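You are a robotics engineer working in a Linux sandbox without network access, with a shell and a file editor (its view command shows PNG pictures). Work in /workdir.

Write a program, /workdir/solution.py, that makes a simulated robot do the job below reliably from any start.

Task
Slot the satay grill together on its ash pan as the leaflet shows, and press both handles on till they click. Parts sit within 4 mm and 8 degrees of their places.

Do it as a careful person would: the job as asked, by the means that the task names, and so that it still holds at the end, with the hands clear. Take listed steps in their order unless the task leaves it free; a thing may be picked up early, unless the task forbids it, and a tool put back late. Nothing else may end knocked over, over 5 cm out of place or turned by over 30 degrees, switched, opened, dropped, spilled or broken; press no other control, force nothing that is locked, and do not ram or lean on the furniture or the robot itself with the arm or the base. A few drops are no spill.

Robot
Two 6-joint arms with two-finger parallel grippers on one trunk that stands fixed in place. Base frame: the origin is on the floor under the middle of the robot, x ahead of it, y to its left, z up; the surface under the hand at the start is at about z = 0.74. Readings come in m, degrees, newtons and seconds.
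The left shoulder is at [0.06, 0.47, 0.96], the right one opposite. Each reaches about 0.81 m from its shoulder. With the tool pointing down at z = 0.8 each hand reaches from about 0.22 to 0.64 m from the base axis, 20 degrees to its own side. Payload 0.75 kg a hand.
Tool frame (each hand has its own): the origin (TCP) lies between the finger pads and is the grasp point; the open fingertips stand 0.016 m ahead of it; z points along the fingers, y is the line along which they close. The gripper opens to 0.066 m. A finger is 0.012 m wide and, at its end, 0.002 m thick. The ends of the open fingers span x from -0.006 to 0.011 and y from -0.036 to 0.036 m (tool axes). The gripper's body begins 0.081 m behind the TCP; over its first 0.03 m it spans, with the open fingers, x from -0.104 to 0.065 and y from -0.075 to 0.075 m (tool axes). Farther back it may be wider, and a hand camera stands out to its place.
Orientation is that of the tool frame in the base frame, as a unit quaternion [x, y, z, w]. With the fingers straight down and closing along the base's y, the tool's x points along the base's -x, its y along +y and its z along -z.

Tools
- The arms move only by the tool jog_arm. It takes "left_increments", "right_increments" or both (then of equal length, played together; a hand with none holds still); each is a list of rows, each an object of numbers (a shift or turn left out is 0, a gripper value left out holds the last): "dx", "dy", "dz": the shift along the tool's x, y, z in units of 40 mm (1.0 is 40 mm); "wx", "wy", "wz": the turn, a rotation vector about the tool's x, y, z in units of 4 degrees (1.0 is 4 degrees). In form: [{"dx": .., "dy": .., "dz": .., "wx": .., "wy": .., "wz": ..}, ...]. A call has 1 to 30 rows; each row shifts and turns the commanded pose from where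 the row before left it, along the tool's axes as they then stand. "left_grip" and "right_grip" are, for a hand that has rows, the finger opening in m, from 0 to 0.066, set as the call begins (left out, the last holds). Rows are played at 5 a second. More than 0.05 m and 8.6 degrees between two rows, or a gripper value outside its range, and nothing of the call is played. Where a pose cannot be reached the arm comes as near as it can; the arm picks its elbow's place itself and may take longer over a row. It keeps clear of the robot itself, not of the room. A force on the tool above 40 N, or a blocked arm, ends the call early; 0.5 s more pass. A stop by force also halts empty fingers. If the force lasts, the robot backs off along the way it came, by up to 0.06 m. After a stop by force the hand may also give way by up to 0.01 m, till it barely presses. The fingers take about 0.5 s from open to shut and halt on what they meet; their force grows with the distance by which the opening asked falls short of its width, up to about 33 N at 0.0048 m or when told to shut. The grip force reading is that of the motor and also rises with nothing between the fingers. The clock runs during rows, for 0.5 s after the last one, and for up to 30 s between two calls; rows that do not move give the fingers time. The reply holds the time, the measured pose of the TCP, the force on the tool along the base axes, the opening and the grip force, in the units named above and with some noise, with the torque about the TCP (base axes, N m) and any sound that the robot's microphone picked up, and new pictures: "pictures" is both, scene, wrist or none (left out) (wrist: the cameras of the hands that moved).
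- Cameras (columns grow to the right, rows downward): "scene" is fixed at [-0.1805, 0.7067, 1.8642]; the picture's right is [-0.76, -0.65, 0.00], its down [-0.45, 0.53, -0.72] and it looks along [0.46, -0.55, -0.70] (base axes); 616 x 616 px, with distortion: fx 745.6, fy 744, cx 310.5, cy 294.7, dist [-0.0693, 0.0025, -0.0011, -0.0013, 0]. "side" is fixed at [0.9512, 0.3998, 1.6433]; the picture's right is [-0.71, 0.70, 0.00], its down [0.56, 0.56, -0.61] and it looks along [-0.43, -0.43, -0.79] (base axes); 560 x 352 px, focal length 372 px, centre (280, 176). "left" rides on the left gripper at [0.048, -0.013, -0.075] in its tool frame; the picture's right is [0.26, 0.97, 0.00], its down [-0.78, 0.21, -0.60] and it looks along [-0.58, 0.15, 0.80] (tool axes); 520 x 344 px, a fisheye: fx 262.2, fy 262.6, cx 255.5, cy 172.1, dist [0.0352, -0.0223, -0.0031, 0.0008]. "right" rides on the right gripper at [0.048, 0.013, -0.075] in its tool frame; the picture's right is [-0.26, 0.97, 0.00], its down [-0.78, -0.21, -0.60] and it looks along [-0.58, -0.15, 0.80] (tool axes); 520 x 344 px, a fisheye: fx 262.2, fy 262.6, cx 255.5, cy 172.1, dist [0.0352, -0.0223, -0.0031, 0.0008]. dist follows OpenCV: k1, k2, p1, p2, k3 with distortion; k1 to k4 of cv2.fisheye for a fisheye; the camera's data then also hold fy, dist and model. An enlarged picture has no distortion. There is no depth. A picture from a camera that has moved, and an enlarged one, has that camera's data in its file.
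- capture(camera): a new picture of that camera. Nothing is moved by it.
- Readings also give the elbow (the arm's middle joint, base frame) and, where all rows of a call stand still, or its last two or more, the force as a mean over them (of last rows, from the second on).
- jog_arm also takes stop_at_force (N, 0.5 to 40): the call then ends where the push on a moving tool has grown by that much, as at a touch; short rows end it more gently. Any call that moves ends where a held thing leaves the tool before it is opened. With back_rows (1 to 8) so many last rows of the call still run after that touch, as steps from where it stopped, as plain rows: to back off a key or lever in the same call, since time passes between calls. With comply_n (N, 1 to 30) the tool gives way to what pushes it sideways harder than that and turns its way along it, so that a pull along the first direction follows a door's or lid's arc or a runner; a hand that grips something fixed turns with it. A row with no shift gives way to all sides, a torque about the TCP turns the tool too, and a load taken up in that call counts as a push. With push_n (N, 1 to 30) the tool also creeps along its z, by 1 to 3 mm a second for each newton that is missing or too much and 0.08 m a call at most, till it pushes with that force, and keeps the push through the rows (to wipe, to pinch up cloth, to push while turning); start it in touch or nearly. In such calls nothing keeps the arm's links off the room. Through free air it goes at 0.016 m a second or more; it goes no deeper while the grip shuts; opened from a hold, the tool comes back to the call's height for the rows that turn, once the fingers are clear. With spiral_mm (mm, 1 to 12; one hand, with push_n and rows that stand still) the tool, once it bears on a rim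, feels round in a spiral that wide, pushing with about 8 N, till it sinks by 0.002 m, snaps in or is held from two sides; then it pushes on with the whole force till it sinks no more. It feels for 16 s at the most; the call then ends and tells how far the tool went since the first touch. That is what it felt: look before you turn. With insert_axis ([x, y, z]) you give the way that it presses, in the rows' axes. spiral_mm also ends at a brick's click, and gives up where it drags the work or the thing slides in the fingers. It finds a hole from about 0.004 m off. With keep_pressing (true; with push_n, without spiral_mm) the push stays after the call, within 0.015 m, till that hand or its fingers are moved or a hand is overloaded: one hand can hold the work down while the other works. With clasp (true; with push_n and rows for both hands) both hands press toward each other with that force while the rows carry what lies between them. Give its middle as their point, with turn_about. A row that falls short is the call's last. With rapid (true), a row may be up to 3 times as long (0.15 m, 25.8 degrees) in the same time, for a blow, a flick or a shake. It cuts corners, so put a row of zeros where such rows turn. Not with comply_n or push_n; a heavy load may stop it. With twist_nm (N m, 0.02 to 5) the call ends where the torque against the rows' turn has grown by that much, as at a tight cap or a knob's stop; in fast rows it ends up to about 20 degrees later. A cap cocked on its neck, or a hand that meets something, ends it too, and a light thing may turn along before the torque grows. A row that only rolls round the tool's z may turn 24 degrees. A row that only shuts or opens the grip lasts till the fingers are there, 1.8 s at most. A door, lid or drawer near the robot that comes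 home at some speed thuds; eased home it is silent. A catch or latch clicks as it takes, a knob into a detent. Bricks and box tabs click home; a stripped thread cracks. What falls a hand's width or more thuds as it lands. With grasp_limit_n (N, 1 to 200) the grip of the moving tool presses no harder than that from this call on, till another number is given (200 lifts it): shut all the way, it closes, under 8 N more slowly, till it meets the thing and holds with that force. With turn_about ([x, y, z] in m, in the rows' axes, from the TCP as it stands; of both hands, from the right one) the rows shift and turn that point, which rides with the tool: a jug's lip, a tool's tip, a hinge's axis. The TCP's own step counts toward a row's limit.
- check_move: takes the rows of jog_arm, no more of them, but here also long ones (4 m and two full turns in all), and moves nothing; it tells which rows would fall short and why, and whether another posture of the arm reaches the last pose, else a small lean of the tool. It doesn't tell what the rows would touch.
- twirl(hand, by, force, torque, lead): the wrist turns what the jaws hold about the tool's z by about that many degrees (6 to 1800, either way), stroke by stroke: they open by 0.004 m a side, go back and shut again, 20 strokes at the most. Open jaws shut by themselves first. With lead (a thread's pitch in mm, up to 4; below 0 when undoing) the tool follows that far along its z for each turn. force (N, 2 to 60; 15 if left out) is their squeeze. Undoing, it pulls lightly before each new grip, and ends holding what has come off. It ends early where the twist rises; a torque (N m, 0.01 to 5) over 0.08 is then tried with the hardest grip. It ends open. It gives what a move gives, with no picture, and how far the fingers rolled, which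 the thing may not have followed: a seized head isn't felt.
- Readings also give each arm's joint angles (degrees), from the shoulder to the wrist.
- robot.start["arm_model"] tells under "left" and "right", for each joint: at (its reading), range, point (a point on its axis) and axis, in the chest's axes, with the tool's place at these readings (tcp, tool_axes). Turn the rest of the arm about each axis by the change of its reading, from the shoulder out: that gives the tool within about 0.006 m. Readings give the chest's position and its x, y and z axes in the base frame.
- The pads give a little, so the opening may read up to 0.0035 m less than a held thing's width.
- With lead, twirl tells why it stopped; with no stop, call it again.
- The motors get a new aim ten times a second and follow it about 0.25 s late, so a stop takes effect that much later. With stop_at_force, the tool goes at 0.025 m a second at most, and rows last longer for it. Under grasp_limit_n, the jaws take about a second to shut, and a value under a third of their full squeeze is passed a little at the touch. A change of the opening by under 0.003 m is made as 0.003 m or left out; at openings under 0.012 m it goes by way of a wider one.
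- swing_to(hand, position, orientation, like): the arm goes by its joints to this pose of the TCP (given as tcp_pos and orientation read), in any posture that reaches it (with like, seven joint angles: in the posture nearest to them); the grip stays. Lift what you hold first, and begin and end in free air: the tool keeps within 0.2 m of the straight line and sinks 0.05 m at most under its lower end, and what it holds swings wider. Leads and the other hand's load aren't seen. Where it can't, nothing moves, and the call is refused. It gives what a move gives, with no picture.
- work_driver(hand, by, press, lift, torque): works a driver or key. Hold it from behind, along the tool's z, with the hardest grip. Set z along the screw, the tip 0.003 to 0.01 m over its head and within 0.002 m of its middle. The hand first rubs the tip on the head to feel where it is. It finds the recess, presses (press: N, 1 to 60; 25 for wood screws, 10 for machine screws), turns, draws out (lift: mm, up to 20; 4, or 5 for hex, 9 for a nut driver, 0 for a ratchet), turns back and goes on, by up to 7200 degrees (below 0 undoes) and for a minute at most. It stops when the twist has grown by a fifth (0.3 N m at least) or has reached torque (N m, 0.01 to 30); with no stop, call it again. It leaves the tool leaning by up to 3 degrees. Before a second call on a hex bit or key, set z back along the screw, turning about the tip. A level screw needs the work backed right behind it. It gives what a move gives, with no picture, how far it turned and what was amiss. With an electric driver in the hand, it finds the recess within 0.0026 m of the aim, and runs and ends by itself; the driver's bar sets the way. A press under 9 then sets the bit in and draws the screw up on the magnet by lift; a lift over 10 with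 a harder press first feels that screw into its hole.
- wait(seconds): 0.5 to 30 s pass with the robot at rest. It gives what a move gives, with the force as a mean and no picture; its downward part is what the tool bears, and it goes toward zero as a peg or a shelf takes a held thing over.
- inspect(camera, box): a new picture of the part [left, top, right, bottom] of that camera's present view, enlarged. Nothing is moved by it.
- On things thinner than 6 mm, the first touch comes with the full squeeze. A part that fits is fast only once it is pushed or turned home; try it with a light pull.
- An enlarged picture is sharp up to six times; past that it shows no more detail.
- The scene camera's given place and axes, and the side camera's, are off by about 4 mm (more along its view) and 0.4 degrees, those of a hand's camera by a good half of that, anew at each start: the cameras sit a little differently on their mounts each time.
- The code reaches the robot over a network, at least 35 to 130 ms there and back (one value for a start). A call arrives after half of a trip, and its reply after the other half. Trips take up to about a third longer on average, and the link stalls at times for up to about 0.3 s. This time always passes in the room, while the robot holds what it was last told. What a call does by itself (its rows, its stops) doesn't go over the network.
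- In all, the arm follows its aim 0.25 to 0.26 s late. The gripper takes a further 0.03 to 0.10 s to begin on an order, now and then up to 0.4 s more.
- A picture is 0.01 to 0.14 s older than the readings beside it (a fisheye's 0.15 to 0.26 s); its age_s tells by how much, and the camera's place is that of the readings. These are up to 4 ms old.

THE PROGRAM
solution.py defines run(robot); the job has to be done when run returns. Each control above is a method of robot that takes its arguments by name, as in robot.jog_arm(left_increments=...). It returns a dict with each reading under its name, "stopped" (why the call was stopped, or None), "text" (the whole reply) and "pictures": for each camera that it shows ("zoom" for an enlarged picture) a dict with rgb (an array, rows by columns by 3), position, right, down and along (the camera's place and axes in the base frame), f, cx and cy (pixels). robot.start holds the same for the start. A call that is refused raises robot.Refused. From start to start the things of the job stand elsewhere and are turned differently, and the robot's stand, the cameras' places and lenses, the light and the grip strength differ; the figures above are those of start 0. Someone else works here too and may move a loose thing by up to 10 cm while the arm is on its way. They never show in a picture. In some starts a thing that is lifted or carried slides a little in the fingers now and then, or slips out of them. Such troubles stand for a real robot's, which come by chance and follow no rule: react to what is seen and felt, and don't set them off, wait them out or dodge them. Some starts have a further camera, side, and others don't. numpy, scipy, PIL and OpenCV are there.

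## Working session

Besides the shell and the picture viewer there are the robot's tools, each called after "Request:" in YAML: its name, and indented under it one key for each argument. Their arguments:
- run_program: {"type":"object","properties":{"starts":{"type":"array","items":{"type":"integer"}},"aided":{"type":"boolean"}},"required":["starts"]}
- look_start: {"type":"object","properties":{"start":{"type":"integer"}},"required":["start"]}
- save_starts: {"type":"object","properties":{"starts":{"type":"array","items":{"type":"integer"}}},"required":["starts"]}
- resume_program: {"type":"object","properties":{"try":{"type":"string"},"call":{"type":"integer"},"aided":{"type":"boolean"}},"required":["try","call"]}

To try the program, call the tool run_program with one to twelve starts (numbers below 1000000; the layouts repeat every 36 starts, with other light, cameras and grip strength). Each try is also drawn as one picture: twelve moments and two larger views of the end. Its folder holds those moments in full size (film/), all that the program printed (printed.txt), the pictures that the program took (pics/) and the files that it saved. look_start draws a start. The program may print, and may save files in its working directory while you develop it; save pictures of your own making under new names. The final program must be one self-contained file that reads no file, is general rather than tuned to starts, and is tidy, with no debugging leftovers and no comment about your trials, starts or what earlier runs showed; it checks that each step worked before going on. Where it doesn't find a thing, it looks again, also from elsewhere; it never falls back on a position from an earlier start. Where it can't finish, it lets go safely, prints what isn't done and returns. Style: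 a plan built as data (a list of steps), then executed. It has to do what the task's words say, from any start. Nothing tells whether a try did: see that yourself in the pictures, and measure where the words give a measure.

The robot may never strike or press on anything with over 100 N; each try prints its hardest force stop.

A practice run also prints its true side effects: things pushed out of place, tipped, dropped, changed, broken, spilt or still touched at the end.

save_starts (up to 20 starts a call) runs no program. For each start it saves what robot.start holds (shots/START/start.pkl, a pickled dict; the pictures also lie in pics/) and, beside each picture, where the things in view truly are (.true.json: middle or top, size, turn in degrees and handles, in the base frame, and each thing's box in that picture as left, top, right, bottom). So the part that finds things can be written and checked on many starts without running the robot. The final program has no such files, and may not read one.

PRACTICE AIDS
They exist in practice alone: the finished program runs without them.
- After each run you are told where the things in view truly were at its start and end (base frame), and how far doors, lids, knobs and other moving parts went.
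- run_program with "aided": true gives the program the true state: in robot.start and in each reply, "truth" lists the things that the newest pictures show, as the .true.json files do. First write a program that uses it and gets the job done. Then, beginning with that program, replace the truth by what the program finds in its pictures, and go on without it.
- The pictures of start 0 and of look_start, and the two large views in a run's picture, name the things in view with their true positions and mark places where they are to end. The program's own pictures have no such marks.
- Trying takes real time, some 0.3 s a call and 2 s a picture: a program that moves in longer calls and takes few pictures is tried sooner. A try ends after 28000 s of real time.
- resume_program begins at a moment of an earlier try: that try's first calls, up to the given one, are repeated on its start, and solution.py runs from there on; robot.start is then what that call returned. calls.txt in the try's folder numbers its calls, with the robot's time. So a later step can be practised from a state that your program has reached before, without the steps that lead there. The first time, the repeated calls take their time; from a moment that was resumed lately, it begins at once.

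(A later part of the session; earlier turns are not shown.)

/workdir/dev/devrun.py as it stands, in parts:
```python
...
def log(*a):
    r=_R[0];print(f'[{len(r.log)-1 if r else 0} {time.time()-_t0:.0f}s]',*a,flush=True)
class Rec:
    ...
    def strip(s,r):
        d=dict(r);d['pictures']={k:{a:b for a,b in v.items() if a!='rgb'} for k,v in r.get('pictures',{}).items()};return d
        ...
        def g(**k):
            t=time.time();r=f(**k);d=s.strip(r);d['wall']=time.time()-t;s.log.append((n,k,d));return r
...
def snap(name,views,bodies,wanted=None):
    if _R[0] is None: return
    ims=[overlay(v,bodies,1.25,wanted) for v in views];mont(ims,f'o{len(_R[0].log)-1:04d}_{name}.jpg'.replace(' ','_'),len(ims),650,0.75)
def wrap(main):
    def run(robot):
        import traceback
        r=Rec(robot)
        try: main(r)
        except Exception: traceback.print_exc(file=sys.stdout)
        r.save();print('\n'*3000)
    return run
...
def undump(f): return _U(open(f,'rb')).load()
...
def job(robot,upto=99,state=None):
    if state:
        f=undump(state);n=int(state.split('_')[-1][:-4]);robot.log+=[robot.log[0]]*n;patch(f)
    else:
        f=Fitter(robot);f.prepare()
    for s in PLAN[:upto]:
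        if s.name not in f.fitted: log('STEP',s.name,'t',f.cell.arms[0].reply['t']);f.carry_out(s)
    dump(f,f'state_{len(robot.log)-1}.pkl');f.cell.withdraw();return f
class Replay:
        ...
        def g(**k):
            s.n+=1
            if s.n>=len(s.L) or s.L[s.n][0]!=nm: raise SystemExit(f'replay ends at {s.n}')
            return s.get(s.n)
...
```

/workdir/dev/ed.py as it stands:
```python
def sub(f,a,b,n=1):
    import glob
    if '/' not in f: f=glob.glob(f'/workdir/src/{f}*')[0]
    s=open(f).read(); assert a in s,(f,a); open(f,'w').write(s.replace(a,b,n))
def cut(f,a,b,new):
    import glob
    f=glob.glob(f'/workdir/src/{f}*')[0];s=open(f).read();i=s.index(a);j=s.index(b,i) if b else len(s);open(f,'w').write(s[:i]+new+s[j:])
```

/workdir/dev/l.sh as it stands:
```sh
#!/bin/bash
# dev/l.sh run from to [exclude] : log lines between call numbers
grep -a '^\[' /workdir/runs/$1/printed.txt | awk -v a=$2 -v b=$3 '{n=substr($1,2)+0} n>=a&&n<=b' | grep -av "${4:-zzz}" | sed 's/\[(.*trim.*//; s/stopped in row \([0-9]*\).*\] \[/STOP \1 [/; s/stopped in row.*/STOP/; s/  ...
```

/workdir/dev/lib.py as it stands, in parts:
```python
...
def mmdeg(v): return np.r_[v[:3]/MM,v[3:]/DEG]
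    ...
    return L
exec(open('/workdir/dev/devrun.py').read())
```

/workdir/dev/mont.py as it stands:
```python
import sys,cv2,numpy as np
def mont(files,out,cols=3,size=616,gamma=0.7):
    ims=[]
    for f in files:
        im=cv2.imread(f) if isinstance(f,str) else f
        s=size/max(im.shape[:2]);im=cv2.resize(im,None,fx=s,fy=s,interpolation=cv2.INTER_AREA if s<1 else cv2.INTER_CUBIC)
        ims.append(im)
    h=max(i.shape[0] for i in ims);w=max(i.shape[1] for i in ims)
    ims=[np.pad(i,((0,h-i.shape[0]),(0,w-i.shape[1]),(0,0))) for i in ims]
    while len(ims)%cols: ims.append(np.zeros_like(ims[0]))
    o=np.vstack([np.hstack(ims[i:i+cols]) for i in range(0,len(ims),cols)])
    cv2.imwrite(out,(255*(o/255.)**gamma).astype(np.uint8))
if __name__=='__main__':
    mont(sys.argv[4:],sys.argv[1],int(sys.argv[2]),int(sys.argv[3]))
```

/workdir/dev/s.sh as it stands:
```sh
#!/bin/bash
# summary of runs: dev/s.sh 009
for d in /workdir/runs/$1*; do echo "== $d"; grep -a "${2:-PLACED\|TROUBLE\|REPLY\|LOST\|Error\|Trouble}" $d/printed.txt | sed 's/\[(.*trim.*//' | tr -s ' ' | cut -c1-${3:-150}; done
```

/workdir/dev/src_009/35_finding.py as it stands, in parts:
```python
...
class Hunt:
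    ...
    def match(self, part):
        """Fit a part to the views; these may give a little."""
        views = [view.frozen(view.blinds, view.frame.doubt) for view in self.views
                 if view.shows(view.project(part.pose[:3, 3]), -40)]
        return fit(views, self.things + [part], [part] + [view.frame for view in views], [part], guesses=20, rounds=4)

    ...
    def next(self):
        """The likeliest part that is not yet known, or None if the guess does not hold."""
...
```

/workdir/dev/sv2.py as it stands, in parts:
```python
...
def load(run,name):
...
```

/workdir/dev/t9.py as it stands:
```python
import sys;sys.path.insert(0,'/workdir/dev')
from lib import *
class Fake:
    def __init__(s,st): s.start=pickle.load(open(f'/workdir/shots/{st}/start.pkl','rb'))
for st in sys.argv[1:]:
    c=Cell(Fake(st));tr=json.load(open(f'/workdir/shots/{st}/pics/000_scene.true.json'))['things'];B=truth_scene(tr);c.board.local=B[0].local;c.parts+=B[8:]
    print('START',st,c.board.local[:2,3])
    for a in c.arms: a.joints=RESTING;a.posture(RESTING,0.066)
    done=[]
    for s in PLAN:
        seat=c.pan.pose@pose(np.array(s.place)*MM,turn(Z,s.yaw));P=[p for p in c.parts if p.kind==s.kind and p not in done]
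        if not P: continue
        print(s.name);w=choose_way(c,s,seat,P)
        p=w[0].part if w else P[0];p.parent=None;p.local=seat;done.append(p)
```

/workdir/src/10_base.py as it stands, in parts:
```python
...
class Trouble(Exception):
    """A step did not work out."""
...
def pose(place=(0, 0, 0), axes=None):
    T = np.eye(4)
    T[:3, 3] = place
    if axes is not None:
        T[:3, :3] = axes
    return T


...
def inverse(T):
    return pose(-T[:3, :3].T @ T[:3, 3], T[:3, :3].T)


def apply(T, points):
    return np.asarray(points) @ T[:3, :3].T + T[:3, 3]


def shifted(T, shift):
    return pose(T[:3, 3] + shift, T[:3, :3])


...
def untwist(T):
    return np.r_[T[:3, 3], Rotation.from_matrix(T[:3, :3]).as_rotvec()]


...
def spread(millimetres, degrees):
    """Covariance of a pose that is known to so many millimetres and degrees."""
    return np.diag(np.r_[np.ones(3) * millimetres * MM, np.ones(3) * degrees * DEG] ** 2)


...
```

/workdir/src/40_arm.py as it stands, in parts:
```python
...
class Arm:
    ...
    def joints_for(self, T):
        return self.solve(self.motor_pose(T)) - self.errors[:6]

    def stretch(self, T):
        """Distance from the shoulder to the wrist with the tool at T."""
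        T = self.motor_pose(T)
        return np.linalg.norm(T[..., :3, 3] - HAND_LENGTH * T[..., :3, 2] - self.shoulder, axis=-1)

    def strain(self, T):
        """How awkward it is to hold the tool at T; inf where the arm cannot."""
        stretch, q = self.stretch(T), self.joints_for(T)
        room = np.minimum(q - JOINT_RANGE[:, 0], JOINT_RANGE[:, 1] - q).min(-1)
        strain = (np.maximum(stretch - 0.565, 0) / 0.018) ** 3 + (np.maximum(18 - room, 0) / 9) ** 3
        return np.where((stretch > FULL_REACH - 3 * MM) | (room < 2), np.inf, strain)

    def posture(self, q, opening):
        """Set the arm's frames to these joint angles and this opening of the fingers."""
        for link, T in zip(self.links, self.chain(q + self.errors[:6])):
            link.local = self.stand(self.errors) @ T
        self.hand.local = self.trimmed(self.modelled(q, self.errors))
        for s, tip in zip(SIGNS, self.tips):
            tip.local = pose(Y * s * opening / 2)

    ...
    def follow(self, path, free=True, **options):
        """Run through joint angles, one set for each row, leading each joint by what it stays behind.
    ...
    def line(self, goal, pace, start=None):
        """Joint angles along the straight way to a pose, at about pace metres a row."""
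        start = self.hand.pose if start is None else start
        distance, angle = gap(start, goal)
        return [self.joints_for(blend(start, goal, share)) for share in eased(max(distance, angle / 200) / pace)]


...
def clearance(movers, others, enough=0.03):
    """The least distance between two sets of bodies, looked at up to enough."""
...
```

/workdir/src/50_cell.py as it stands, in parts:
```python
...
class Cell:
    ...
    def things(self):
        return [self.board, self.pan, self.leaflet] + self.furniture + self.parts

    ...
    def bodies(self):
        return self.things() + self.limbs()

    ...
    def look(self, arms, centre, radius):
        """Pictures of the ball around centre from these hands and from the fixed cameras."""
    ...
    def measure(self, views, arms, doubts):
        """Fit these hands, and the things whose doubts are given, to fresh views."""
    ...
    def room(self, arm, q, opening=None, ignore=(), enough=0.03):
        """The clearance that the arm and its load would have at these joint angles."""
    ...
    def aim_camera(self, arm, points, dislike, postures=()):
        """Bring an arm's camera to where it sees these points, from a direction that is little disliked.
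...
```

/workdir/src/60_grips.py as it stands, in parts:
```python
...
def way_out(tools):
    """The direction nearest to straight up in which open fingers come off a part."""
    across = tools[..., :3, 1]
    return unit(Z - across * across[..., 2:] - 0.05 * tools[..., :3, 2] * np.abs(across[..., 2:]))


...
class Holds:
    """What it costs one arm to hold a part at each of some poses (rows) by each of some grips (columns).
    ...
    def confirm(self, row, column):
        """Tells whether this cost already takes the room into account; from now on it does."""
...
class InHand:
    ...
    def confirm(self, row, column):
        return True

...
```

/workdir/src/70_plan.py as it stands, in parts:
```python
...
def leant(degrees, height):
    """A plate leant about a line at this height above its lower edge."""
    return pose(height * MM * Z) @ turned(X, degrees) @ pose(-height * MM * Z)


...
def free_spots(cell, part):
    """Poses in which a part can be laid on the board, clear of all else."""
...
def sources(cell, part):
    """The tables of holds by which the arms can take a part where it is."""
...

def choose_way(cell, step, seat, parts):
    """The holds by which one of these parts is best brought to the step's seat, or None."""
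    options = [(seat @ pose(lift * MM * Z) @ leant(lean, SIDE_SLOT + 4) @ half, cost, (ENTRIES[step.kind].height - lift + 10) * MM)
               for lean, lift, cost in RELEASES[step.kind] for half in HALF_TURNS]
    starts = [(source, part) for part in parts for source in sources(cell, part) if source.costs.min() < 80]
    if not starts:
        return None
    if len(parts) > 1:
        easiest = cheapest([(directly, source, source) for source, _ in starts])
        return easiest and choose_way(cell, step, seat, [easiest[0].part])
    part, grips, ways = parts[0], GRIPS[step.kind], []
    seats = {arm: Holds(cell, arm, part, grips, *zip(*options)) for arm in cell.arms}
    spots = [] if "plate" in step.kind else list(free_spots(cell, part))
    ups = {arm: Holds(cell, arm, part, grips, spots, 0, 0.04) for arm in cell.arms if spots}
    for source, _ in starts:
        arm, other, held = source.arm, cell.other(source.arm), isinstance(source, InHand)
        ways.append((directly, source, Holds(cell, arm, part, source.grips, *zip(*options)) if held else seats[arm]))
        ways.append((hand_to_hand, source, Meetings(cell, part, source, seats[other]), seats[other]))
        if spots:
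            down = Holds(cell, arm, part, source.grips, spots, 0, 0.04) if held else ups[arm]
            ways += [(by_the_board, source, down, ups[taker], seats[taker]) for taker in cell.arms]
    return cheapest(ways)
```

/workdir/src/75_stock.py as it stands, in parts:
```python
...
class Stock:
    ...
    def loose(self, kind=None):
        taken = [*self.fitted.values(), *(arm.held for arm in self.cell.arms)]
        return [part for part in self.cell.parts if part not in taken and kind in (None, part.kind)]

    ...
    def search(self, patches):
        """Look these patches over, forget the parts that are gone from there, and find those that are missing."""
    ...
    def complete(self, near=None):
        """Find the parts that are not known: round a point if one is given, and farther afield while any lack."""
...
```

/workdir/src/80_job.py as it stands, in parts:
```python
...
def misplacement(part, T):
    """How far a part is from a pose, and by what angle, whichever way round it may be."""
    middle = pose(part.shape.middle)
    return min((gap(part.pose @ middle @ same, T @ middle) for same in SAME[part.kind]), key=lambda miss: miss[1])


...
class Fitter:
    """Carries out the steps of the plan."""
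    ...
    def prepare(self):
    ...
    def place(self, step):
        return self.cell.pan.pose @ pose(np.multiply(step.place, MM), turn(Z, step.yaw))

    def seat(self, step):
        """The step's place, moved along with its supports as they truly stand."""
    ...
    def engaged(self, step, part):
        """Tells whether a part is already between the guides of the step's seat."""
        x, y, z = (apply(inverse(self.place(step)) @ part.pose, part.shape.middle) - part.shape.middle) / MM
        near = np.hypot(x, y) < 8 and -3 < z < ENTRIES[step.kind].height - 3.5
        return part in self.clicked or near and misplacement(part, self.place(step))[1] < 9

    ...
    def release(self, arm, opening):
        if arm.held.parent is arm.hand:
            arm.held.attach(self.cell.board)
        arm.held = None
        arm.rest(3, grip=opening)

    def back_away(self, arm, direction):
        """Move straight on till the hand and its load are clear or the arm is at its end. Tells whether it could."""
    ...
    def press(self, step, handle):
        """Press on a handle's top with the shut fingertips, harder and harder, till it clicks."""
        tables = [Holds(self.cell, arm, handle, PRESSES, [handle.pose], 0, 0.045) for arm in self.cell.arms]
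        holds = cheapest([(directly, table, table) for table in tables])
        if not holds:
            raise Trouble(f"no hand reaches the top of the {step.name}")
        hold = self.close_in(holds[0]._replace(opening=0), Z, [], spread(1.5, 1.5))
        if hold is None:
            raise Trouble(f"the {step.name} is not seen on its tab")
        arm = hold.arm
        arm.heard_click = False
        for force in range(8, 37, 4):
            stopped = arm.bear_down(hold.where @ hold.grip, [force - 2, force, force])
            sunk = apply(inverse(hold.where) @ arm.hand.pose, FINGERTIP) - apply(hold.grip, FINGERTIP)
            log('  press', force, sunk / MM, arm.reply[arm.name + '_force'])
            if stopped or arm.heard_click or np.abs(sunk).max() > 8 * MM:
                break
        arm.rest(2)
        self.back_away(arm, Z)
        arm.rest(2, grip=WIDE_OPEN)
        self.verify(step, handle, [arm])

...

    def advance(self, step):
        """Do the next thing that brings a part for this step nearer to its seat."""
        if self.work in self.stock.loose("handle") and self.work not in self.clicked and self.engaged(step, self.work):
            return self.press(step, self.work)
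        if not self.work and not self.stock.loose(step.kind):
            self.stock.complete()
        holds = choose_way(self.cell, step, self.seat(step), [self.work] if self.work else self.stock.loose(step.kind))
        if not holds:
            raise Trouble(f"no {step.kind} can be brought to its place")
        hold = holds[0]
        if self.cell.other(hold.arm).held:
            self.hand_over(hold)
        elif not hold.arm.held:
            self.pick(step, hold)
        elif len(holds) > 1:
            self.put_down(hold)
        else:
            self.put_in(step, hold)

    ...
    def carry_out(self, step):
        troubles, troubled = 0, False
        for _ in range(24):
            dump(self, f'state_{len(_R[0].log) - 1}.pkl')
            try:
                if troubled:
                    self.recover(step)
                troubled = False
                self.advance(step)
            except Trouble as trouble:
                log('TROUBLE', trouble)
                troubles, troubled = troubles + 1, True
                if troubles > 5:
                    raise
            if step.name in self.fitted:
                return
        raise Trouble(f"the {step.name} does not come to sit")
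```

```bash
cd /workdir
cat > /tmp/p4.py <<'E'
import sys;sys.path.insert(0,'/workdir/dev')
from ed import sub,cut
cut('70','def choose_way','    starts = [','''def endings(kind, seat):
    """The poses in which a part may be let go over a seat, each with its cost and the way down to it."""
    return [(seat @ pose(lift * MM * Z) @ leant(lean, SIDE_SLOT + 4) @ half, cost, (ENTRIES[kind].height - lift + 10) * MM)
            for lean, lift, cost in RELEASES[kind] for half in HALF_TURNS]


def choose_way(cell, parts, options):
    """The holds by which one of these parts is best brought to one of these endings, or None."""
''')
sub('70','choose_way(cell, step, seat, [easiest[0].part])','choose_way(cell, [easiest[0].part], options)')
sub('70','part, grips, ways = parts[0], GRIPS[step.kind], []','part, grips, ways = parts[0], GRIPS[parts[0].kind], []')
sub('70','if "plate" in step.kind else','if "plate" in part.kind else')
sub('/workdir/dev/t9.py','choose_way(c,s,seat,P)','choose_way(c,P,endings(s.kind,seat))')
cut('80','    def advance','        if not holds:\n            raise Trouble(f"no {step.kind}','''    def advance(self, step):
        """Do the next thing that brings a part for this step nearer to its seat."""
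        if not self.work and not self.stock.loose(step.kind):
            self.stock.complete()
        parts = [self.work] if self.work else self.stock.loose(step.kind)
        parts = [part for part in parts if misplacement(part, self.place(step))[0] < 0.018][:1] or parts
        if step.kind == "handle" and self.stock.loose().count(self.work) and self.work not in self.clicked \\
                and self.engaged(step, self.work):
            return self.press(step, self.work)
        holds = choose_way(self.cell, parts, endings(step.kind, self.seat(step)))
''')
open('/workdir/src/80_job.py','a').write('''
    def audit(self):
        """Look the whole grill over; steps whose parts have left their places count as not done."""
        cell = self.cell
        for arm in cell.arms:
            cell.aim_camera(arm, apply(cell.pan.pose, PATCH * (0.5, 0.5, 0) + (0, arm.side * 0.04, 0.1)),
                            lambda d: 5 * (d[:, 2] - 0.8) ** 2)
        views = cell.look(cell.arms, apply(cell.pan.pose, 0.06 * Z), 0.17)
        cell.measure(views, cell.arms, {part: spread(1.2, 1) for part in self.fitted.values()})
        snap('audit', views, cell.bodies())
        for name, part in list(self.fitted.items()):
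            distance, angle = misplacement(part, self.place(STEPS[name]))
            log('AUDIT', name, round(part.seen), round(part.match, 2), '%.1f mm %.1f deg' % (distance / MM, angle))
            if distance > 3.3 * MM or angle > 6.5 or part.seen > 20 and part.match < 0.35:
                del self.fitted[name]

    def put_back(self):
        """Bring a part that is still in a hand back to where it came from."""
        for _ in range(3):
            if any(arm.held for arm in self.cell.arms):
                holds = choose_way(self.cell, [self.work], endings(self.work.kind, self.origin)[:len(HALF_TURNS)])
                if holds:
                    (self.put_down if holds[0].arm.held else self.hand_over)(holds[0])

    def let_go(self):
        """Set a part that is still in a hand down on whatever is under it."""
        for arm in self.cell.arms:
            if arm.held:
                stations = [shifted(arm.hand.pose, -depth * Z) for depth in np.arange(0, 0.4, 0.002)]
                touch = next((T for T in stations if self.cell.room(arm, arm.joints_for(T)) < MM), stations[0])
                arm.follow(arm.line(touch, 0.008), free=False)
                self.release(arm, min(arm.held_width + 0.014, WIDE_OPEN))
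                self.back_away(arm, way_out(arm.hand.pose))


def run(robot):
    fitter = Fitter(robot)

    def assemble():
        fitter.prepare()
        for _ in range(3):
            steps = [step for step in PLAN if step.name not in fitter.fitted]
            for step in steps:
                fitter.carry_out(step)
            if steps:
                fitter.audit()

    for stage in (assemble, fitter.put_back, fitter.let_go, fitter.cell.withdraw):
        try:
            stage()
        except (Trouble, robot.Refused) as trouble:
            print("Trouble:", trouble)
    undone = [step.name for step in PLAN if step.name not in fitter.fitted]
    print("Not in place: " + ", ".join(undone) if undone else "The grill is together and both handles have clicked.")
''')
E
python3 /tmp/p4.py
cat > dev/build.py <<'E'
import glob,re
out=[]
for f in sorted(glob.glob('/workdir/src/*.py')):
    out.append(''.join(l for l in open(f) if not re.match(r'\s*((if .*|else): )?(log|snap|dump|log_reply)\(',l)).strip('\n'))
s='\n\n\n'.join(out)+'\n'
assert not re.search(r'\b(?<!\.)(log|snap|dump|log_reply|mmdeg|describe)\(',s)
compile(s,'solution.py','exec');open('/workdir/solution.py','w').write(s);print(len(s.split('\n')),'lines')
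E
cat > dev/stub.py <<'E'
import sys;sys.path.insert(0,'/workdir/dev')
import lib
run=lib.wrap(lib.run)
E
python3 dev/build.py; python3 -c "import solution"; python3 -m pyflakes solution.py; cp dev/stub.py solution.py
python3 - <<'E'
import sys;sys.path.insert(0,'/workdir/dev')
from ed import sub,cut
sub('80','''        troubles, troubled = 0, False
''','''        troubles, troubled = 0, False
        log('STEP', step.name, 't', self.cell.arms[0].reply['t'])
''')
sub('/workdir/dev/devrun.py',"log('STEP',s.name,'t',f.cell.arms[0].reply['t']);",'')
E
```

```text
2018 lines
python3.13: No module named pyflakes
```

Request:
run_program:
  starts: [5,7,3,13]
  aided: true

```text
start 5: the program ran to its end; ended at 1126 s after 750 calls; force stops 0; side effects: none; picture: runs/016_start5/film.png
truly, at the start (base frame, m): end plate middle [0.44, 0.18, 0.802], turned -90.0 degrees; end plate middle [0.44, 0.32, 0.802], turned -90.0 degrees; dividing plate middle [0.44, 0.25, 0.781], turned -90.0 degrees; side plate middle [0.622, 0.265, 0.784], turned -90.0 degrees; side plate middle [0.562, 0.265, 0.784], turned -90.0 degrees; charcoal grate middle [0.598, -0.24, 0.773], turned -90.0 degrees; charcoal grate middle [0.569, -0.383, 0.773], turned -173.0 degrees; grill bar middle [0.444, -0.193, 0.754], turned -90.0 degrees; grill bar middle [0.444, -0.231, 0.754], turned -90.0 degrees; grill bar middle [0.444, -0.269, 0.754], turned -90.0 degrees; grill bar middle [0.394, -0.295, 0.754], turned -90.0 degrees; grill bar middle [0.339, -0.186, 0.75], turned -15.0 degrees; wooden handle middle [0.425, -0.356, 0.762], turned 53.0 degrees; wooden handle middle [0.493, -0.486, 0.751], turned -125.0 degrees; grill kitting board middle [0.51, -0.025, 0.753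], turned -90.0 degrees; ash pan middle [0.525, -0.025, 0.76], turned -90.0 degrees
truly, at the end (base frame, m): end plate middle [0.526, 0.075, 0.808], turned 90.0 degrees; end plate middle [0.525, -0.125, 0.808], turned -90.0 degrees; dividing plate middle [0.526, -0.025, 0.787], turned 90.0 degrees; side plate middle [0.478, -0.026, 0.806], turned -90.0 degrees; side plate middle [0.573, -0.025, 0.806], turned -90.0 degrees; charcoal grate middle [0.525, 0.024, 0.779], turned -90.0 degrees; charcoal grate middle [0.525, -0.076, 0.779], turned 90.0 degrees; grill bar middle [0.526, -0.026, 0.839], turned -90.0 degrees; grill bar middle [0.526, -0.097, 0.839], turned -90.0 degrees; grill bar middle [0.525, -0.061, 0.839], turned 90.0 degrees; grill bar middle [0.525, 0.011, 0.839], turned -90.0 degrees; grill bar middle [0.527, 0.046, 0.839], turned -90.0 degrees; wooden handle middle [0.525, -0.125, 0.856], turned -91.0 degrees; wooden handle middle [0.493, -0.486, 0.751], turned -125.0 degrees

start 7: the program ran to its end; ended at 1043 s after 702 calls; force stops 0; side effects: none; picture: runs/016_start7/film.png
truly, at the start (base frame, m): end plate middle [0.39, 0.13, 0.802], turned -90.0 degrees; end plate middle [0.39, 0.27, 0.802], turned -90.0 degrees; dividing plate middle [0.39, 0.2, 0.781], turned -90.0 degrees; side plate middle [0.572, 0.215, 0.784], turned -90.0 degrees; side plate middle [0.512, 0.215, 0.784], turned -90.0 degrees; charcoal grate middle [0.536, -0.279, 0.773], turned -172.0 degrees; charcoal grate middle [0.589, -0.508, 0.769], turned -32.0 degrees; grill bar middle [0.325, -0.237, 0.754], turned -83.0 degrees; grill bar middle [0.394, -0.281, 0.754], turned -90.0 degrees; grill bar middle [0.384, -0.332,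 0.754], turned 87.0 degrees; grill bar middle [0.394, -0.357, 0.754], turned -90.0 degrees; grill bar middle [0.394, -0.395, 0.754], turned -90.0 degrees; wooden handle middle [0.443, -0.51, 0.761], turned 178.0 degrees; wooden handle middle [0.34, -0.458, 0.762], turned 35.0 degrees; grill kitting board middle [0.46, -0.075, 0.753], turned -90.0 degrees; ash pan middle [0.475, -0.075, 0.76], turned -90.0 degrees
truly, at the end (base frame, m): end plate middle [0.476, 0.024, 0.808], turned 90.0 degrees; end plate middle [0.474, -0.176, 0.808], turned 90.0 degrees; dividing plate middle [0.475, -0.076, 0.787], turned 90.0 degrees; side plate middle [0.428, -0.075, 0.806], turned -90.0 degrees; side plate middle [0.522, -0.076, 0.806], turned -91.0 degrees; charcoal grate middle [0.475, -0.126, 0.779], turned 90.0 degrees; charcoal grate middle [0.475, -0.027, 0.779], turned 90.0 degrees; grill bar middle [0.475, -0.075, 0.839], turned -90.0 degrees; grill bar middle [0.476, -0.004, 0.839], turned 89.0 degrees; grill bar middle [0.473, -0.148, 0.839], turned -90.0 degrees; grill bar middle [0.474, -0.111, 0.839], turned 89.0 degrees; grill bar middle [0.476, -0.04, 0.839], turned 89.0 degrees; wooden handle middle [0.476, 0.025, 0.856], turned -91.0 degrees; wooden handle middle [0.474, -0.176, 0.856], turned -90.0 degrees; green work t-shirt middle [0.643, 0.492, 0.784], its own corners (two of the hem, then the upper outer ends) [[0.737, 0.5, 0.743], [0.633, 0.474, 0.742], [0.724, 0.621, 0.752], [0.712, 0.433, 0.741]], the middle of its top edge [0.533, 0.524, 0.745], 12% lying open

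start 3: the program ran to its end; ended at 386 s after 254 calls; force stops 0; side effects: none; picture: runs/016_start3/film.png
truly, at the start (base frame, m): end plate middle [0.49, 0.18, 0.802], turned -90.0 degrees; end plate middle [0.49, 0.32, 0.802], turned -90.0 degrees; dividing plate middle [0.49, 0.25, 0.781], turned -90.0 degrees; side plate middle [0.672, 0.265, 0.784], turned -90.0 degrees; side plate middle [0.612, 0.265, 0.784], turned -90.0 degrees; charcoal grate middle [0.614, -0.24, 0.773], turned -114.0 degrees; charcoal grate middle [0.686, -0.397, 0.773], turned -73.0 degrees; grill bar middle [0.456, -0.19, 0.754], turned 36.0 degrees; grill bar middle [0.719, -0.201, 0.754], turned -3.0 degrees; grill bar middle [0.476, -0.28, 0.754], turned -88.0 degrees; grill bar middle [0.447, -0.305, 0.754], turned 89.0 degrees; grill bar middle [0.494, -0.345, 0.754], turned -90.0 degrees; wooden handle middle [0.56, -0.423, 0.762], turned 110.0 degrees; wooden handle middle [0.458, -0.469, 0.759], turned -30.0 degrees; grill kitting board middle [0.56, -0.025, 0.753], turned -90.0 degrees; ash pan middle [0.575, -0.025, 0.76], turned -90.0 degrees
truly, at the end (base frame, m): end plate middle [0.575, 0.075, 0.808], turned -90.0 degrees; end plate middle [0.576, -0.125, 0.808], turned -90.0 degrees; dividing plate middle [0.575, -0.027, 0.787], turned 90.0 degrees; side plate middle [0.672, 0.265, 0.784], turned -90.0 degrees; side plate middle [0.612, 0.265, 0.784], turned -90.0 degrees; charcoal grate middle [0.614, -0.24, 0.773], turned -114.0 degrees; charcoal grate middle [0.686, -0.397, 0.773], turned -73.0 degrees; grill bar middle [0.456, -0.19, 0.754], turned 36.0 degrees; grill bar middle [0.719, -0.201, 0.754], turned -4.0 degrees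; grill bar middle [0.476, -0.28, 0.754], turned -88.0 degrees; grill bar middle [0.447, -0.305, 0.754], turned 89.0 degrees; grill bar middle [0.494, -0.345, 0.754], turned -90.0 degrees; wooden handle middle [0.56, -0.423, 0.762], turned 110.0 degrees; wooden handle middle [0.458, -0.469, 0.759], turned -30.0 degrees

start 13: the program ran to its end; ended at 857 s after 587 calls; force stops 0; side effects: none; picture: runs/016_start13/film.png
truly, at the start (base frame, m): end plate middle [0.44, 0.18, 0.802], turned -90.0 degrees; end plate middle [0.44, 0.32, 0.802], turned -90.0 degrees; dividing plate middle [0.44, 0.25, 0.781], turned -90.0 degrees; side plate middle [0.622, 0.265, 0.784], turned -90.0 degrees; side plate middle [0.562, 0.265, 0.784], turned -90.0 degrees; charcoal grate middle [0.626, -0.262, 0.773], turned 18.0 degrees; charcoal grate middle [0.608, -0.422, 0.773], turned -78.0 degrees; grill bar middle [0.335, -0.447, 0.75], turned -18.0 degrees; grill bar middle [0.41, -0.357, 0.754], turned -92.0 degrees; grill bar middle [0.444, -0.269, 0.754], turned -90.0 degrees; grill bar middle [0.328, -0.256, 0.744], turned -174.0 degrees; grill bar middle [0.36, -0.146, 0.754], turned 74.0 degrees; wooden handle middle [0.485, -0.48, 0.751], turned -154.0 degrees; wooden handle middle [0.414, -0.41, 0.762], turned 0.0 degrees; grill kitting board middle [0.51, -0.025, 0.753], turned -90.0 degrees; ash pan middle [0.525, -0.025, 0.76], turned -90.0 degrees
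truly, at the end (base frame, m): end plate middle [0.525, 0.075, 0.808], turned 90.0 degrees; end plate middle [0.525, -0.125, 0.808], turned -90.0 degrees; dividing plate middle [0.525, -0.025, 0.787], turned 90.0 degrees; side plate middle [0.478, -0.025, 0.806], turned -90.0 degrees; side plate middle [0.572, -0.025, 0.806], turned -90.0 degrees; charcoal grate middle [0.525, 0.025, 0.779], turned 90.0 degrees; charcoal grate middle [0.525, -0.076, 0.779], turned -90.0 degrees; grill bar middle [0.523, 0.047, 0.839], turned -89.0 degrees; grill bar middle [0.526, -0.061, 0.839], turned 90.0 degrees; grill bar middle [0.524, -0.025, 0.839], turned 90.0 degrees; grill bar middle [0.525, -0.097, 0.839], turned -90.0 degrees; grill bar middle [0.524, 0.011, 0.839], turned 90.0 degrees; wooden handle middle [0.485, -0.48, 0.751], turned -154.0 degrees; wooden handle middle [0.525, -0.125, 0.856], turned -90.0 degrees
```

```bash
cd /workdir; dev/s.sh 016 'PLACED\|TROUBLE\|REPLY\|LOST\|Error\|Trouble\|BOARD\|Not in\|grill is' 110 | sed 's/\[ *-\?[0-9.]* .*\]$//'
```

```text
== /workdir/runs/016_start13















[585 1059s] TROUBLE no handle can be brought to its place
[585 1060s] TROUBLE no handle can be brought to its place
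[585 1060s] TROUBLE no handle can be brought to its place
[585 1060s] TROUBLE no handle can be brought to its place
[585 1061s] TROUBLE no handle can be brought to its place
[585 1061s] TROUBLE no handle can be brought to its place
Trouble: no handle can be brought to its place
Not in place: left handle
== /workdir/runs/016_start3



[229 482s] TROUBLE no side plate can be brought to its place
[229 482s] TROUBLE no side plate can be brought to its place
[229 482s] TROUBLE no side plate can be brought to its place
[229 482s] TROUBLE no side plate can be brought to its place
[229 482s] TROUBLE no side plate can be brought to its place
[229 482s] TROUBLE no side plate can be brought to its place
Trouble: no side plate can be brought to its place
Not in place: far side plate, near side plate, right grate, left grate, middle bar, inner left bar, outer left
== /workdir/runs/016_start5











[513 1202s] TROUBLE the bar has moved




[651 1440s] LOST bar




[748 1573s] TROUBLE no handle can be brought to its place
[748 1574s] TROUBLE no handle can be brought to its place
[748 1574s] TROUBLE no handle can be brought to its place
[748 1574s] TROUBLE no handle can be brought to its place
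[748 1574s] TROUBLE no handle can be brought to its place
[748 1575s] TROUBLE no handle can be brought to its place
Trouble: no handle can be brought to its place
Not in place: left handle
== /workdir/runs/016_start7

[121 260s] REPLY ['stopped in row 14 (right hand): the arm was blocked; the commanded pose is now the measured
[127 270s] TROUBLE the end plate has slid in the fingers
[134 289s] TROUBLE the end plate has slid in the fingers



















The grill is together and both handles have clicked.
```

```bash
cd /workdir; dev/l.sh 016_start7 108 142 zzz 140; dev/l.sh 016_start3 200 232 'travel\|glide' 170 | head -20
```

```text
[108] see end plate 104 0.91 [ 0.13 -0.03 0.06 0.07 0. -0.07] 
[109] glide right 1 miss 0.79 mm 0.15 deg 
[111] glide right 1 miss 0.56 mm 0.24 deg 
[112] grasp right end plate 2.8 [ 0.14 -0.1 -0.86 0.11 -0.13 0.2 ]
[112] way directly 0.2 r#0 c0.2 lean0 at(0,92) w3/31 s528 n2
[112] aim left 4.044104926372379 31 [-0.04 0.24 0.13]
[113] travel left 21 err [-0.08 0. 0.18 0.1 0.05 -0.15]
[118] see end plate 117 0.89 [-0.71 -0.4 0.51 -0.26 0.15 -0.18] 
[121] REPLY ['STOP 14 [-0.5, 0.0, 2.4]
[127] see end plate 115 0.14 [-10.79 -1.19 0.67 -0.87 5.1 -0.15] 
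[127] TROUBLE the end plate has slid in the fingers
[128] way directly 0.2 r#0 c0.2 lean5 at(3,92) w3/31 s512 n2
[129] travel right 23 err [-0.05 -1.22 -0.71 -0.27 0.09 1.94]
[130] aim left 2.4172042839222043 1 [-0.05 0.24 0.09]
[134] see end plate 147 0.83 [ 23.82 1.6 -6.58 1.22 -20.53 0.04] 
[134] TROUBLE the end plate has slid in the fingers
[135] way directly 0.2 r#1 c0.2 lean15 at(15,99) w3/31 s469 n1
[137] travel right 30 err [ 0.06 0.06 0.8 0.26 -0.26 -0.16]
[138] aim left 2.3621090829283258 1 [-0.04 0.25 0.11]
[142] see end plate 119 0.88 [ 0.62 0.11 0.01 -0.06 -0.33 -0.02] 
[202] see dividing plate 82 0.71 [ 0.04 -0.24 -0.1 0.19 -0.07 -0.08] 
[202] PLACED dividing plate 0.3 mm 0.2 deg [-0.01 0.17 5.89]
[202] STEP far side plate t 268.6
[202] way hand_to_hand 31.7 l#4 c0.4 lean30 at(18,57) w3/31 s549 n14 | r#181 c0.6 lean50 at(-27,56) w3/25 s548 n1 | r#8 c28.1 lean51 at(-27,56) w3/31 s594 n26
[208] see side plate 106 0.91 [ 0.03 0.09 -0.08 0.03 -0.05 -0.04] 
[212] grasp left side plate 2.5999999999999996 [ 0.61 -0.65 0.96 0.25 -0.06 -0.08]
[213] way hand_to_hand 31.2 r#0 c0.6 lean50 at(-27,56) w3/25 s548 n1 | r#8 c28.1 lean51 at(-27,56) w3/31 s594 n17
[222] see side plate 133 0.91 [-0.44 -0.07 -0.76 0.13 -0.04 0.05] 
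[227] grasp right side plate 2.5999999999999996 [0.56 0.21 1.28 0.23 0.05 0.12]
[229] TROUBLE no side plate can be brought to its place
[229] TROUBLE no side plate can be brought to its place
[229] TROUBLE no side plate can be brought to its place
[229] TROUBLE no side plate can be brought to its place
[229] TROUBLE no side plate can be brought to its place
[229] TROUBLE no side plate can be brought to its place
[229] way hand_to_hand 3.4 l#0 c0.5 lean30 at(18,57) w3/25 s540 n1 | l#0 c0.4 lean30 at(18,57) w3/31 s551 n5
```

```bash
cd /workdir; dev/l.sh 016_start7 86 108 'glide' 140; grep -a '^\[1[12][0-9] ' runs/016_start7/printed.txt | sed -n 6,9p | cut -c1-400; python3 - <<'E'
import pickle
L=pickle.load(open('runs/016_start7/log.pkl','rb'))
for i in range(112,124):
    n,k,d=L[i];print(i,n,{a:(len(b) if isinstance(b,list) else b) for a,b in k.items()},d.get('right_tcp_pos'),d.get('right_joint angles'),d.get('right_width'))
E
python3 dev/mont.py v/a.jpg 1 1500 runs/016_start7/o0103*.jpg runs/016_start7/o0127*.jpg; ls runs/016_start7/o01[0-3]*
```

```text
[86] aim left 3.1281894942011457 2 [-0.03 0.19 0.2 ]
[87] travel left 13 err [-0.08 0.27 -0.06 -0.34 0.18 -0.19]
[92] see end plate 160 0.9 [-0.68 -0.18 0.15 -0.14 0.11 -0.13] 
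[93] line [-0.47 0.46 0.17 -0.03 0.05 -0.15]
[94] down 4 [-0.56 -0.15 4.14 -0.15 -0.04 -0.22] [2.2, 1.8, 3.0]
[95] down -2 [-0.78 -0.41 0.96 -0.15 0.04 -0.14] [-1.6, 0.0, 6.8]
[103] see end plate 174 0.9 [ 0.29 -0.65 0.02 -5.47 -0.07 -0.05] 
[103] PLACED right end plate 4.3 mm 5.5 deg [ -0.37 -99.34 6.01]
[103] way directly 0.3 r#0 c0.2 lean5 at(0,93) w3/31 s507 n18 | r#0 c0.2 lean0 at(0,93) w3/31 s527 n46
[104] travel right 11 err [-0. -0.06 -0.07 0.12 -0.15 0.21]
[108] see end plate 104 0.91 [ 0.13 -0.03 0.06 0.07 0. -0.07] 
[118 224s]   see end plate 117 0.89 [-0.71 -0.4   0.51 -0.26  0.15 -0.18] [(127, 0.91), (177, 0.94), (115, 0.88), (127, 0.87)] trim [-0.16 -0.18 -0.53] [ 0.21 -0.46 -0.34]
[121 260s] REPLY ['stopped in row 14 (right hand): the arm was blocked; the commanded pose is now the measured one'] [-0.5, 0.0, 2.4]
[127 270s]   see end plate 115 0.14 [-10.79  -1.19   0.67  -0.87   5.1   -0.15] [(33, 0.12), (28, 0.24), (16, 0.09), (14, 0.12)] trim [0.12 0.27 0.13] [ 0.73 -0.34  1.08]
[127 270s] TROUBLE the end plate has slid in the fingers
112 jog_arm {'right_increments': 4, 'right_grip': 0.0} [0.4739, -0.1881, 0.8492] [31.1, 36.1, 0.0, 77.6, 8.8, 66.5, -152.2] 0.0028
113 jog_arm {'left_increments': 22} [0.474, -0.1881, 0.8494] [31.0, 36.1, 0.0, 77.5, 8.8, 66.6, -152.2] 0.0028
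114 jog_arm {'left_increments': 1} [0.4741, -0.1881, 0.8494] [31.0, 36.1, 0.0, 77.5, 8.8, 66.6, -152.2] 0.0028
115 capture {'camera': 'right'} None None None
116 inspect {'camera': 'left', 'box': 4} None None None
117 inspect {'camera': 'scene', 'box': 4} None None None
118 inspect {'camera': 'side', 'box': 4} None None None
119 jog_arm {'right_increments': 30} [0.4732, -0.1856, 0.8492] [31.7, 35.6, 0.0, 78.4, 7.8, 65.0, -130.3] 0.0073
120 jog_arm {'right_increments': 30} [0.472, -0.1845, 0.8492] [32.4, 35.4, 0.0, 78.6, 6.4, 64.8, -108.0] 0.0175
121 jog_arm {'right_increments': 30} [0.4712, -0.1866, 0.8486] [32.7, 35.5, 0.0, 78.5, 5.2, 65.3, -103.3] 0.0192
122 jog_arm {'right_increments': 6} [0.4694, -0.1866, 0.85] [32.9, 35.5, 0.0, 78.2, 4.9, 66.3, -104.3] 0.0178
123 jog_arm {'right_increments': 1} [0.4696, -0.1864, 0.8506] [32.9, 35.4, 0.0, 78.2, 4.8, 66.4, -104.4] 0.0178
runs/016_start7/o0103_end_plate.jpg
runs/016_start7/o0108_end_plate.jpg
runs/016_start7/o0118_end_plate.jpg
runs/016_start7/o0127_end_plate.jpg
runs/016_start7/o0134_end_plate.jpg
```

```bash
cd /workdir; cat > /tmp/d2.py <<'E'
import sys;sys.path.insert(0,'/workdir/dev')
from lib import *
f=undump('runs/016_start3/state_229.pkl');c=f.cell;s=STEPS['far side plate'];a=c.arms[1];p=a.held
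def who(a,q,op=0.02):
    a.posture(q,op);m=a.gripper+a.links;B=[b for b in c.things() if b is not p]
    r=sorted((round(clearance([x],[y])/MM,1),i,j) for i,x in enumerate(m) for j,y in enumerate(B))[:3];a.posture(a.joints,a.opening);return r
print(mmdeg(untwist(c.leaflet.local)))
for T,cost,rise in endings(s.kind,f.seat(s)):
    t=T@inverse(p.local)
    if a.stretch(t)<.62: print(cost,a.stretch(t),a.stretch(shifted(t,rise*way_out(t))),a.joints_for(t),a.strain(t),who(a,a.joints_for(t)))
E
python3 /tmp/d2.py
```

```text
[209.14  43.95  -4.79   0.03  -0.06  -1.61]
4 0.6138193976124888 0.6144605604842913 [ 25.08  78.32  10.94  46.82  70.25 102.84] inf [(0.9, 3, 8), (8.3, 0, 8), (10.4, 4, 8)]
7 0.6067898876875564 0.6053891329062142 [ 25.4   77.43  10.94  45.98  68.78 101.64] inf [(3.6, 3, 8), (6.4, 0, 8), (11.9, 1, 7)]
10 0.5996906686582808 0.5962922515489859 [25.72 69.13 27.29 48.3  61.12 93.26] inf [(3.8, 3, 8), (6.0, 0, 8), (12.1, 1, 7)]
16 0.5926292319040789 0.5873402375545927 [26.05 65.28 34.92 49.85 56.45 87.94] 8.506143894246684 [(3.8, 3, 8), (7.0, 0, 8), (12.3, 1, 7)]
```

```bash
cd /workdir; python3 - <<'E'
import pickle,glob,numpy as np
s=pickle.load(open('shots/3/start.pkl','rb'));print(s['arm_model']['right']['range'],s['arm_model']['left']['range'])
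Q=[]
for d in glob.glob('runs/*/log.pkl'):
    for n,k,r in pickle.load(open(d,'rb')):
        for h in('left','right'):
            if h+'_increments' in k: Q.append(r[h+'_joint angles'])
print(np.min(Q,0),np.max(Q,0))
E
dev/s.sh 016 'slot\|errors' 200; cat > /tmp/d3.py <<'E'
import sys;sys.path.insert(0,'/workdir/dev')
from lib import *
for st in ('016_start5/state_748','016_start13/state_585'):
    f=undump(f'runs/{st}.pkl');c=f.cell;s=STEPS['left handle'];p=f.stock.loose('handle')[0];print(p.local[:3])
    t=sources(c,p)[1];g=t.grips
    for k in np.argsort(t.costs[0])[:200]:
        if t.costs[0,k]<80:
            c0=t.costs[0,k];t.confirm(0,k);T=p.pose@g.poses[k];print(k,g.widths[k],round(c0,1),round(t.costs[0,k],1),T[:3,2],t.openings[0,k])
E
python3 /tmp/d3.py
```

```text
[[-175.0, 175.0], [-104.0, 70.0], [0.0, 0.0], [2.0, 178.0], [-175.0, 175.0], [-105.0, 126.0], [-175.0, 175.0]] [[-175.0, 175.0], [-104.0, 70.0], [0.0, 0.0], [2.0, 178.0], [-175.0, 175.0], [-105.0, 126.0], [-175.0, 175.0]]
== /workdir/runs/016_start13
[22 35s] errors [ 0.27 -0.48 -0.37 -1.43 1.26 -1.11] [ 8.76 3.01 -1.11 -0.22 0.64 -0.01] [-0.08 -0.16 0.29 -0.1 0.05 0.01]
[35 54s] errors [ 0.61 -0.11 -0.01 -0.77 -0.78 1.5 ] [ 8.13 2.77 -0.95 -0.08 -0.09 0.03] [ 0.26 0.18 -0.02 0.02 -0. 0.01]
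[57 89s] slot -0.9999997278969357 False [ nan nan -0. nan nan 0.01 nan nan 0.01 0. 0.01 0.01]
[57 89s] slot -0.0005510846374129624 True [ nan nan nan nan nan 0.33 nan nan 0.21 0.35 0.2 0.32]
[57 89s] slot -0.999999833970209 True [nan nan 0. 0. 0. 0. nan nan nan 0. 0. 0.]
[57 89s] slot -0.0005266398817816194 False [nan nan 0. nan nan 0. nan nan nan 0. nan 0.]
[57 89s] slot 0.000526639881781497 False [nan nan nan nan nan nan nan nan nan nan nan nan]
[57 89s] slot 0.999999833970209 True [nan nan nan nan nan nan nan nan nan nan nan nan]
== /workdir/runs/016_start3
[22 36s] errors [ 0.74 0.17 0.14 -3.33 2.05 -1.25] [ 3.97 -6.56 -0.13 0.4 -0.25 -0.04] [-0.34 -0.62 -0.14 -0.07 -0.05 0.01]
[35 55s] errors [ 0.11 0.12 -0.09 -0.4 -0.32 2.09] [-3.27 -3.2 1.29 -0.05 0.06 0.01] [-0.04 0.21 -0.13 -0.08 0.01 0.01]
[57 85s] slot -0.9999992026044093 True [ nan nan 0. nan nan 0.02 nan nan nan 0.02 nan 0.02]
[57 85s] slot -0.0011869204437636456 False [nan nan nan nan nan 0. nan 0. nan 0. nan 0.]
[57 85s] slot 0.001186920443763523 False [nan nan nan nan nan nan nan nan nan nan nan nan]
[57 85s] slot 0.9999992026044093 True [nan nan nan nan nan nan nan nan nan nan nan nan]
[57 86s] slot -0.9735203290231255 True [nan nan nan 0. nan 0. nan nan nan nan nan 0.]
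[57 86s] slot -0.10924782115499015 False [nan nan nan nan nan nan nan nan nan nan nan nan]
[57 86s] slot 0.10924782115499003 False [nan nan nan nan nan nan nan nan nan nan nan nan]
[57 86s] slot 0.9735203290231255 True [nan nan nan nan nan nan nan nan nan nan nan nan]
== /workdir/runs/016_start5
[22 36s] errors [-0.41 -0.12 -0.73 -0.2 -1.15 0.38] [ -8.58 -15.08 -2.65 -0.02 0.17 0.02] [-0.21 -0.11 -0.01 0.03 0.02 -0. ]
[35 55s] errors [ 1.36 0.27 -0.03 -3.97 -1.92 0.99] [-2.1 -8.99 1.01 -0.25 -0.23 0.07] [ 0.19 0.2 0.16 0.09 -0.15 0.01]
[57 86s] slot -0.9999990999181817 False [ nan nan 0.06 nan nan 0.05 nan 0.06 0.06 0.06 0.05 0.06]
[60 95s] slot -0.0011438979989486688 True [-0.]
[60 95s] slot 0.0011438979989485463 True [ nan nan 0.2 nan 0.71 0.44 nan 0.59 0.77 0.52 0.73 0.47]
[60 96s] slot -0.9999989644593136 True [ nan nan 0.01 0.02 0.01 0.02 nan 0.02 nan 0. 0.01 0. ]
[60 96s] slot -0.00017691507783163004 False [ nan nan nan nan nan 0.01 nan 0.02 nan 0.01 nan 0. ]
[60 96s] slot 0.00017691507783150758 False [nan nan nan nan nan nan nan nan nan nan nan nan]
[60 96s] slot 0.9999989644593136 True [nan nan nan nan nan nan nan nan nan nan nan nan]
== /workdir/runs/016_start7
[22 35s] errors [-0.87 -0.14 -0.31 1.73 0.74 -0.27] [-2.89 9.29 -1.87 -0.04 0.03 0.05] [-0.1 -0.2 0.03 0.02 -0.02 0. ]
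[35 55s] errors [ 1.69 0.08 -0.13 -3.65 -3.01 2.29] [-9.01 7.28 0.25 -0.16 -0.04 0.09] [-0.04 0.09 0.14 -0.02 -0.01 0.01]
[57 87s] slot -0.9999989217673492 True [-0. nan 0. 0. 0. 0. nan nan nan 0.01 0.01 0.01]
[57 87s] slot -0.0012932160836728983 False [ nan nan -0.01 nan nan -0.01 nan nan nan -0.01 nan -0. ]
[57 87s] slot 0.0012932160836727758 False [nan nan nan nan nan nan nan nan nan nan nan nan]
[57 87s] slot 0.9999989217673492 True [nan nan nan nan nan nan nan nan nan nan nan nan]
[57 88s] slot -0.9513293745371445 True [nan nan nan 0. nan nan nan nan 0. nan 0. nan]
[57 88s] slot -0.022911113014305474 False [ nan nan nan nan 0. nan nan nan 0.01 nan 0.01 nan]
[57 88s] slot 0.02291111301430536 False [nan nan nan nan nan nan nan nan nan nan nan nan]
[57 88s] slot 0.9513293745371445 True [nan nan nan nan nan nan nan nan nan nan nan nan]
[[-0.98  0.   -0.2  -0.01]
 [ 0.2  -0.   -0.98 -0.45]
 [-0.   -1.    0.    0.  ]]
71 0.06 2.0 2.2 [ 0. -0. -1.] 0.066
70 0.06 2.0 2.3 [ 0. -0. -1.] 0.066
68 0.06 2.1 inf [ 0.05  0.25 -0.97] None
73 0.06 2.1 2.2 [-0.05 -0.26 -0.97] 0.066
69 0.06 2.1 2.3 [ 0.05  0.25 -0.97] 0.066
72 0.06 2.1 2.3 [-0.05 -0.26 -0.97] 0.066
67 0.06 3.0 inf [ 0.1   0.49 -0.87] None
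74 0.06 3.0 3.1 [-0.1  -0.49 -0.87] 0.066
66 0.06 3.2 inf [ 0.1   0.49 -0.87] None
75 0.06 3.2 3.3 [-0.1  -0.49 -0.87] 0.066
65 0.06 4.1 inf [ 0.14  0.69 -0.71] None
76 0.06 4.1 4.2 [-0.14 -0.69 -0.71] 0.066
[[-0.97 -0.    0.25 -0.03]
 [-0.25  0.   -0.97 -0.44]
 [ 0.   -1.   -0.    0.  ]]
71 0.06 2.0 2.2 [-0.  0. -1.] 0.066
70 0.06 2.0 2.2 [-0.  0. -1.] 0.066
73 0.06 2.1 2.2 [ 0.07 -0.25 -0.97] 0.066
68 0.06 2.1 inf [-0.07  0.25 -0.97] None
72 0.06 2.1 2.3 [ 0.07 -0.25 -0.97] 0.066
69 0.06 2.1 2.3 [-0.07  0.25 -0.97] 0.066
74 0.06 3.0 3.1 [ 0.13 -0.48 -0.87] 0.066
67 0.06 3.0 inf [-0.13  0.48 -0.87] None
75 0.06 3.2 3.3 [ 0.13 -0.48 -0.87] 0.066
66 0.06 3.2 inf [-0.13  0.48 -0.87] None
76 0.06 4.1 4.2 [ 0.18 -0.68 -0.71] 0.066
65 0.06 4.1 inf [-0.18  0.68 -0.71] NoneTraceback (most recent call last):
  File "<stdin>", line 7, in <module>
KeyError: 'left_joint angles'
```

```bash
cd /workdir; cat > /tmp/d3.py <<'E'
import sys;sys.path.insert(0,'/workdir/dev')
from lib import *
for st in ('016_start5/state_748',):
    f=undump(f'runs/{st}.pkl');c=f.cell;s=STEPS['left handle'];p=f.stock.loose('handle')[0]
    t=sources(c,p)[1];g=t.grips;sp=list(free_spots(c,p));d=Holds(c,t.arm,p,g,sp,0,0.04)
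    for k in range(60,82):
        T=p.pose@g.poses[k];r=d.costs[:,k].argmin();c0=d.costs[r,k]
        if c0<80:d.confirm(r,k)
        print(k,g.poses[k][:3,2],round(t.costs[0,k],1),t.arm.joints_for(T).round(),round(c0,1),d.costs[r,k])
E
python3 /tmp/d3.py
```

```text
60 [ 0.    0.26 -0.97] inf [-30.  61.  86.  71.  89.  30.] 2.1 2.2111112605663976
61 [ 0.    0.26 -0.97] inf [ -30.   60.   87.   71.   88. -149.] 2.1 2.2111112605663976
62 [ 0.    0.5  -0.87] inf [-28.  52.  92.  64.  76.  35.] 2.6 2.7664755214562504
63 [ 0.    0.5  -0.87] inf [ -27.   51.   93.   64.   76. -145.] 2.8 2.973655198428701
64 [ 0.    0.71 -0.71] inf [-24.  44.  97.  56.  64.  43.] 3.7 3.8558369439657394
65 [ 0.    0.71 -0.71] 4.1 [ -23.   44.   97.   56.   64. -136.] 4.2 4.961516055677858
66 [ 0.    0.87 -0.5 ] 3.2 [-18.  39.  99.  43.  54.  56.] inf inf
67 [ 0.    0.87 -0.5 ] 3.0 [ -17.   38.   99.   43.   54. -123.] inf inf
68 [ 0.    0.97 -0.26] 2.1 [-11.  36. 100.  25.  48.  75.] inf inf
69 [ 0.    0.97 -0.26] 2.1 [ -10.   35.  100.   25.   48. -103.] inf inf
70 [0. 1. 0.] 2.0 [-4. 35. 98.  4. 48. 98.] inf inf
71 [0. 1. 0.] 2.0 [ -3.  35.  98.   4.  48. -81.] inf inf
72 [0.   0.97 0.26] 2.1 [  3.  38.  95. -14.  54. 116.] inf inf
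73 [0.   0.97 0.26] 2.1 [  4.  38.  95. -14.  55. -63.] inf inf
74 [0.   0.87 0.5 ] 3.0 [  9.  42.  90. -28.  65. 129.] inf inf
75 [0.   0.87 0.5 ] 3.2 [ 10.  43.  89. -27.  65. -50.] inf inf
76 [0.   0.71 0.71] 4.1 [ 14.  49.  84. -37.  77. 137.] inf inf
77 [0.   0.71 0.71] inf [ 14.  50.  83. -37.  77. -43.] inf inf
78 [0.   0.5  0.87] inf [ 17.  58.  76. -45.  90. 141.] inf inf
79 [0.   0.5  0.87] inf [ 18.  59.  75. -44.  90. -39.] inf inf
80 [0.   0.26 0.97] inf [ 20.  67.  67. -52. 102. 141.] inf inf
81 [0.   0.26 0.97] inf [ 20.  68.  66. -52. 103. -38.] inf inf
```

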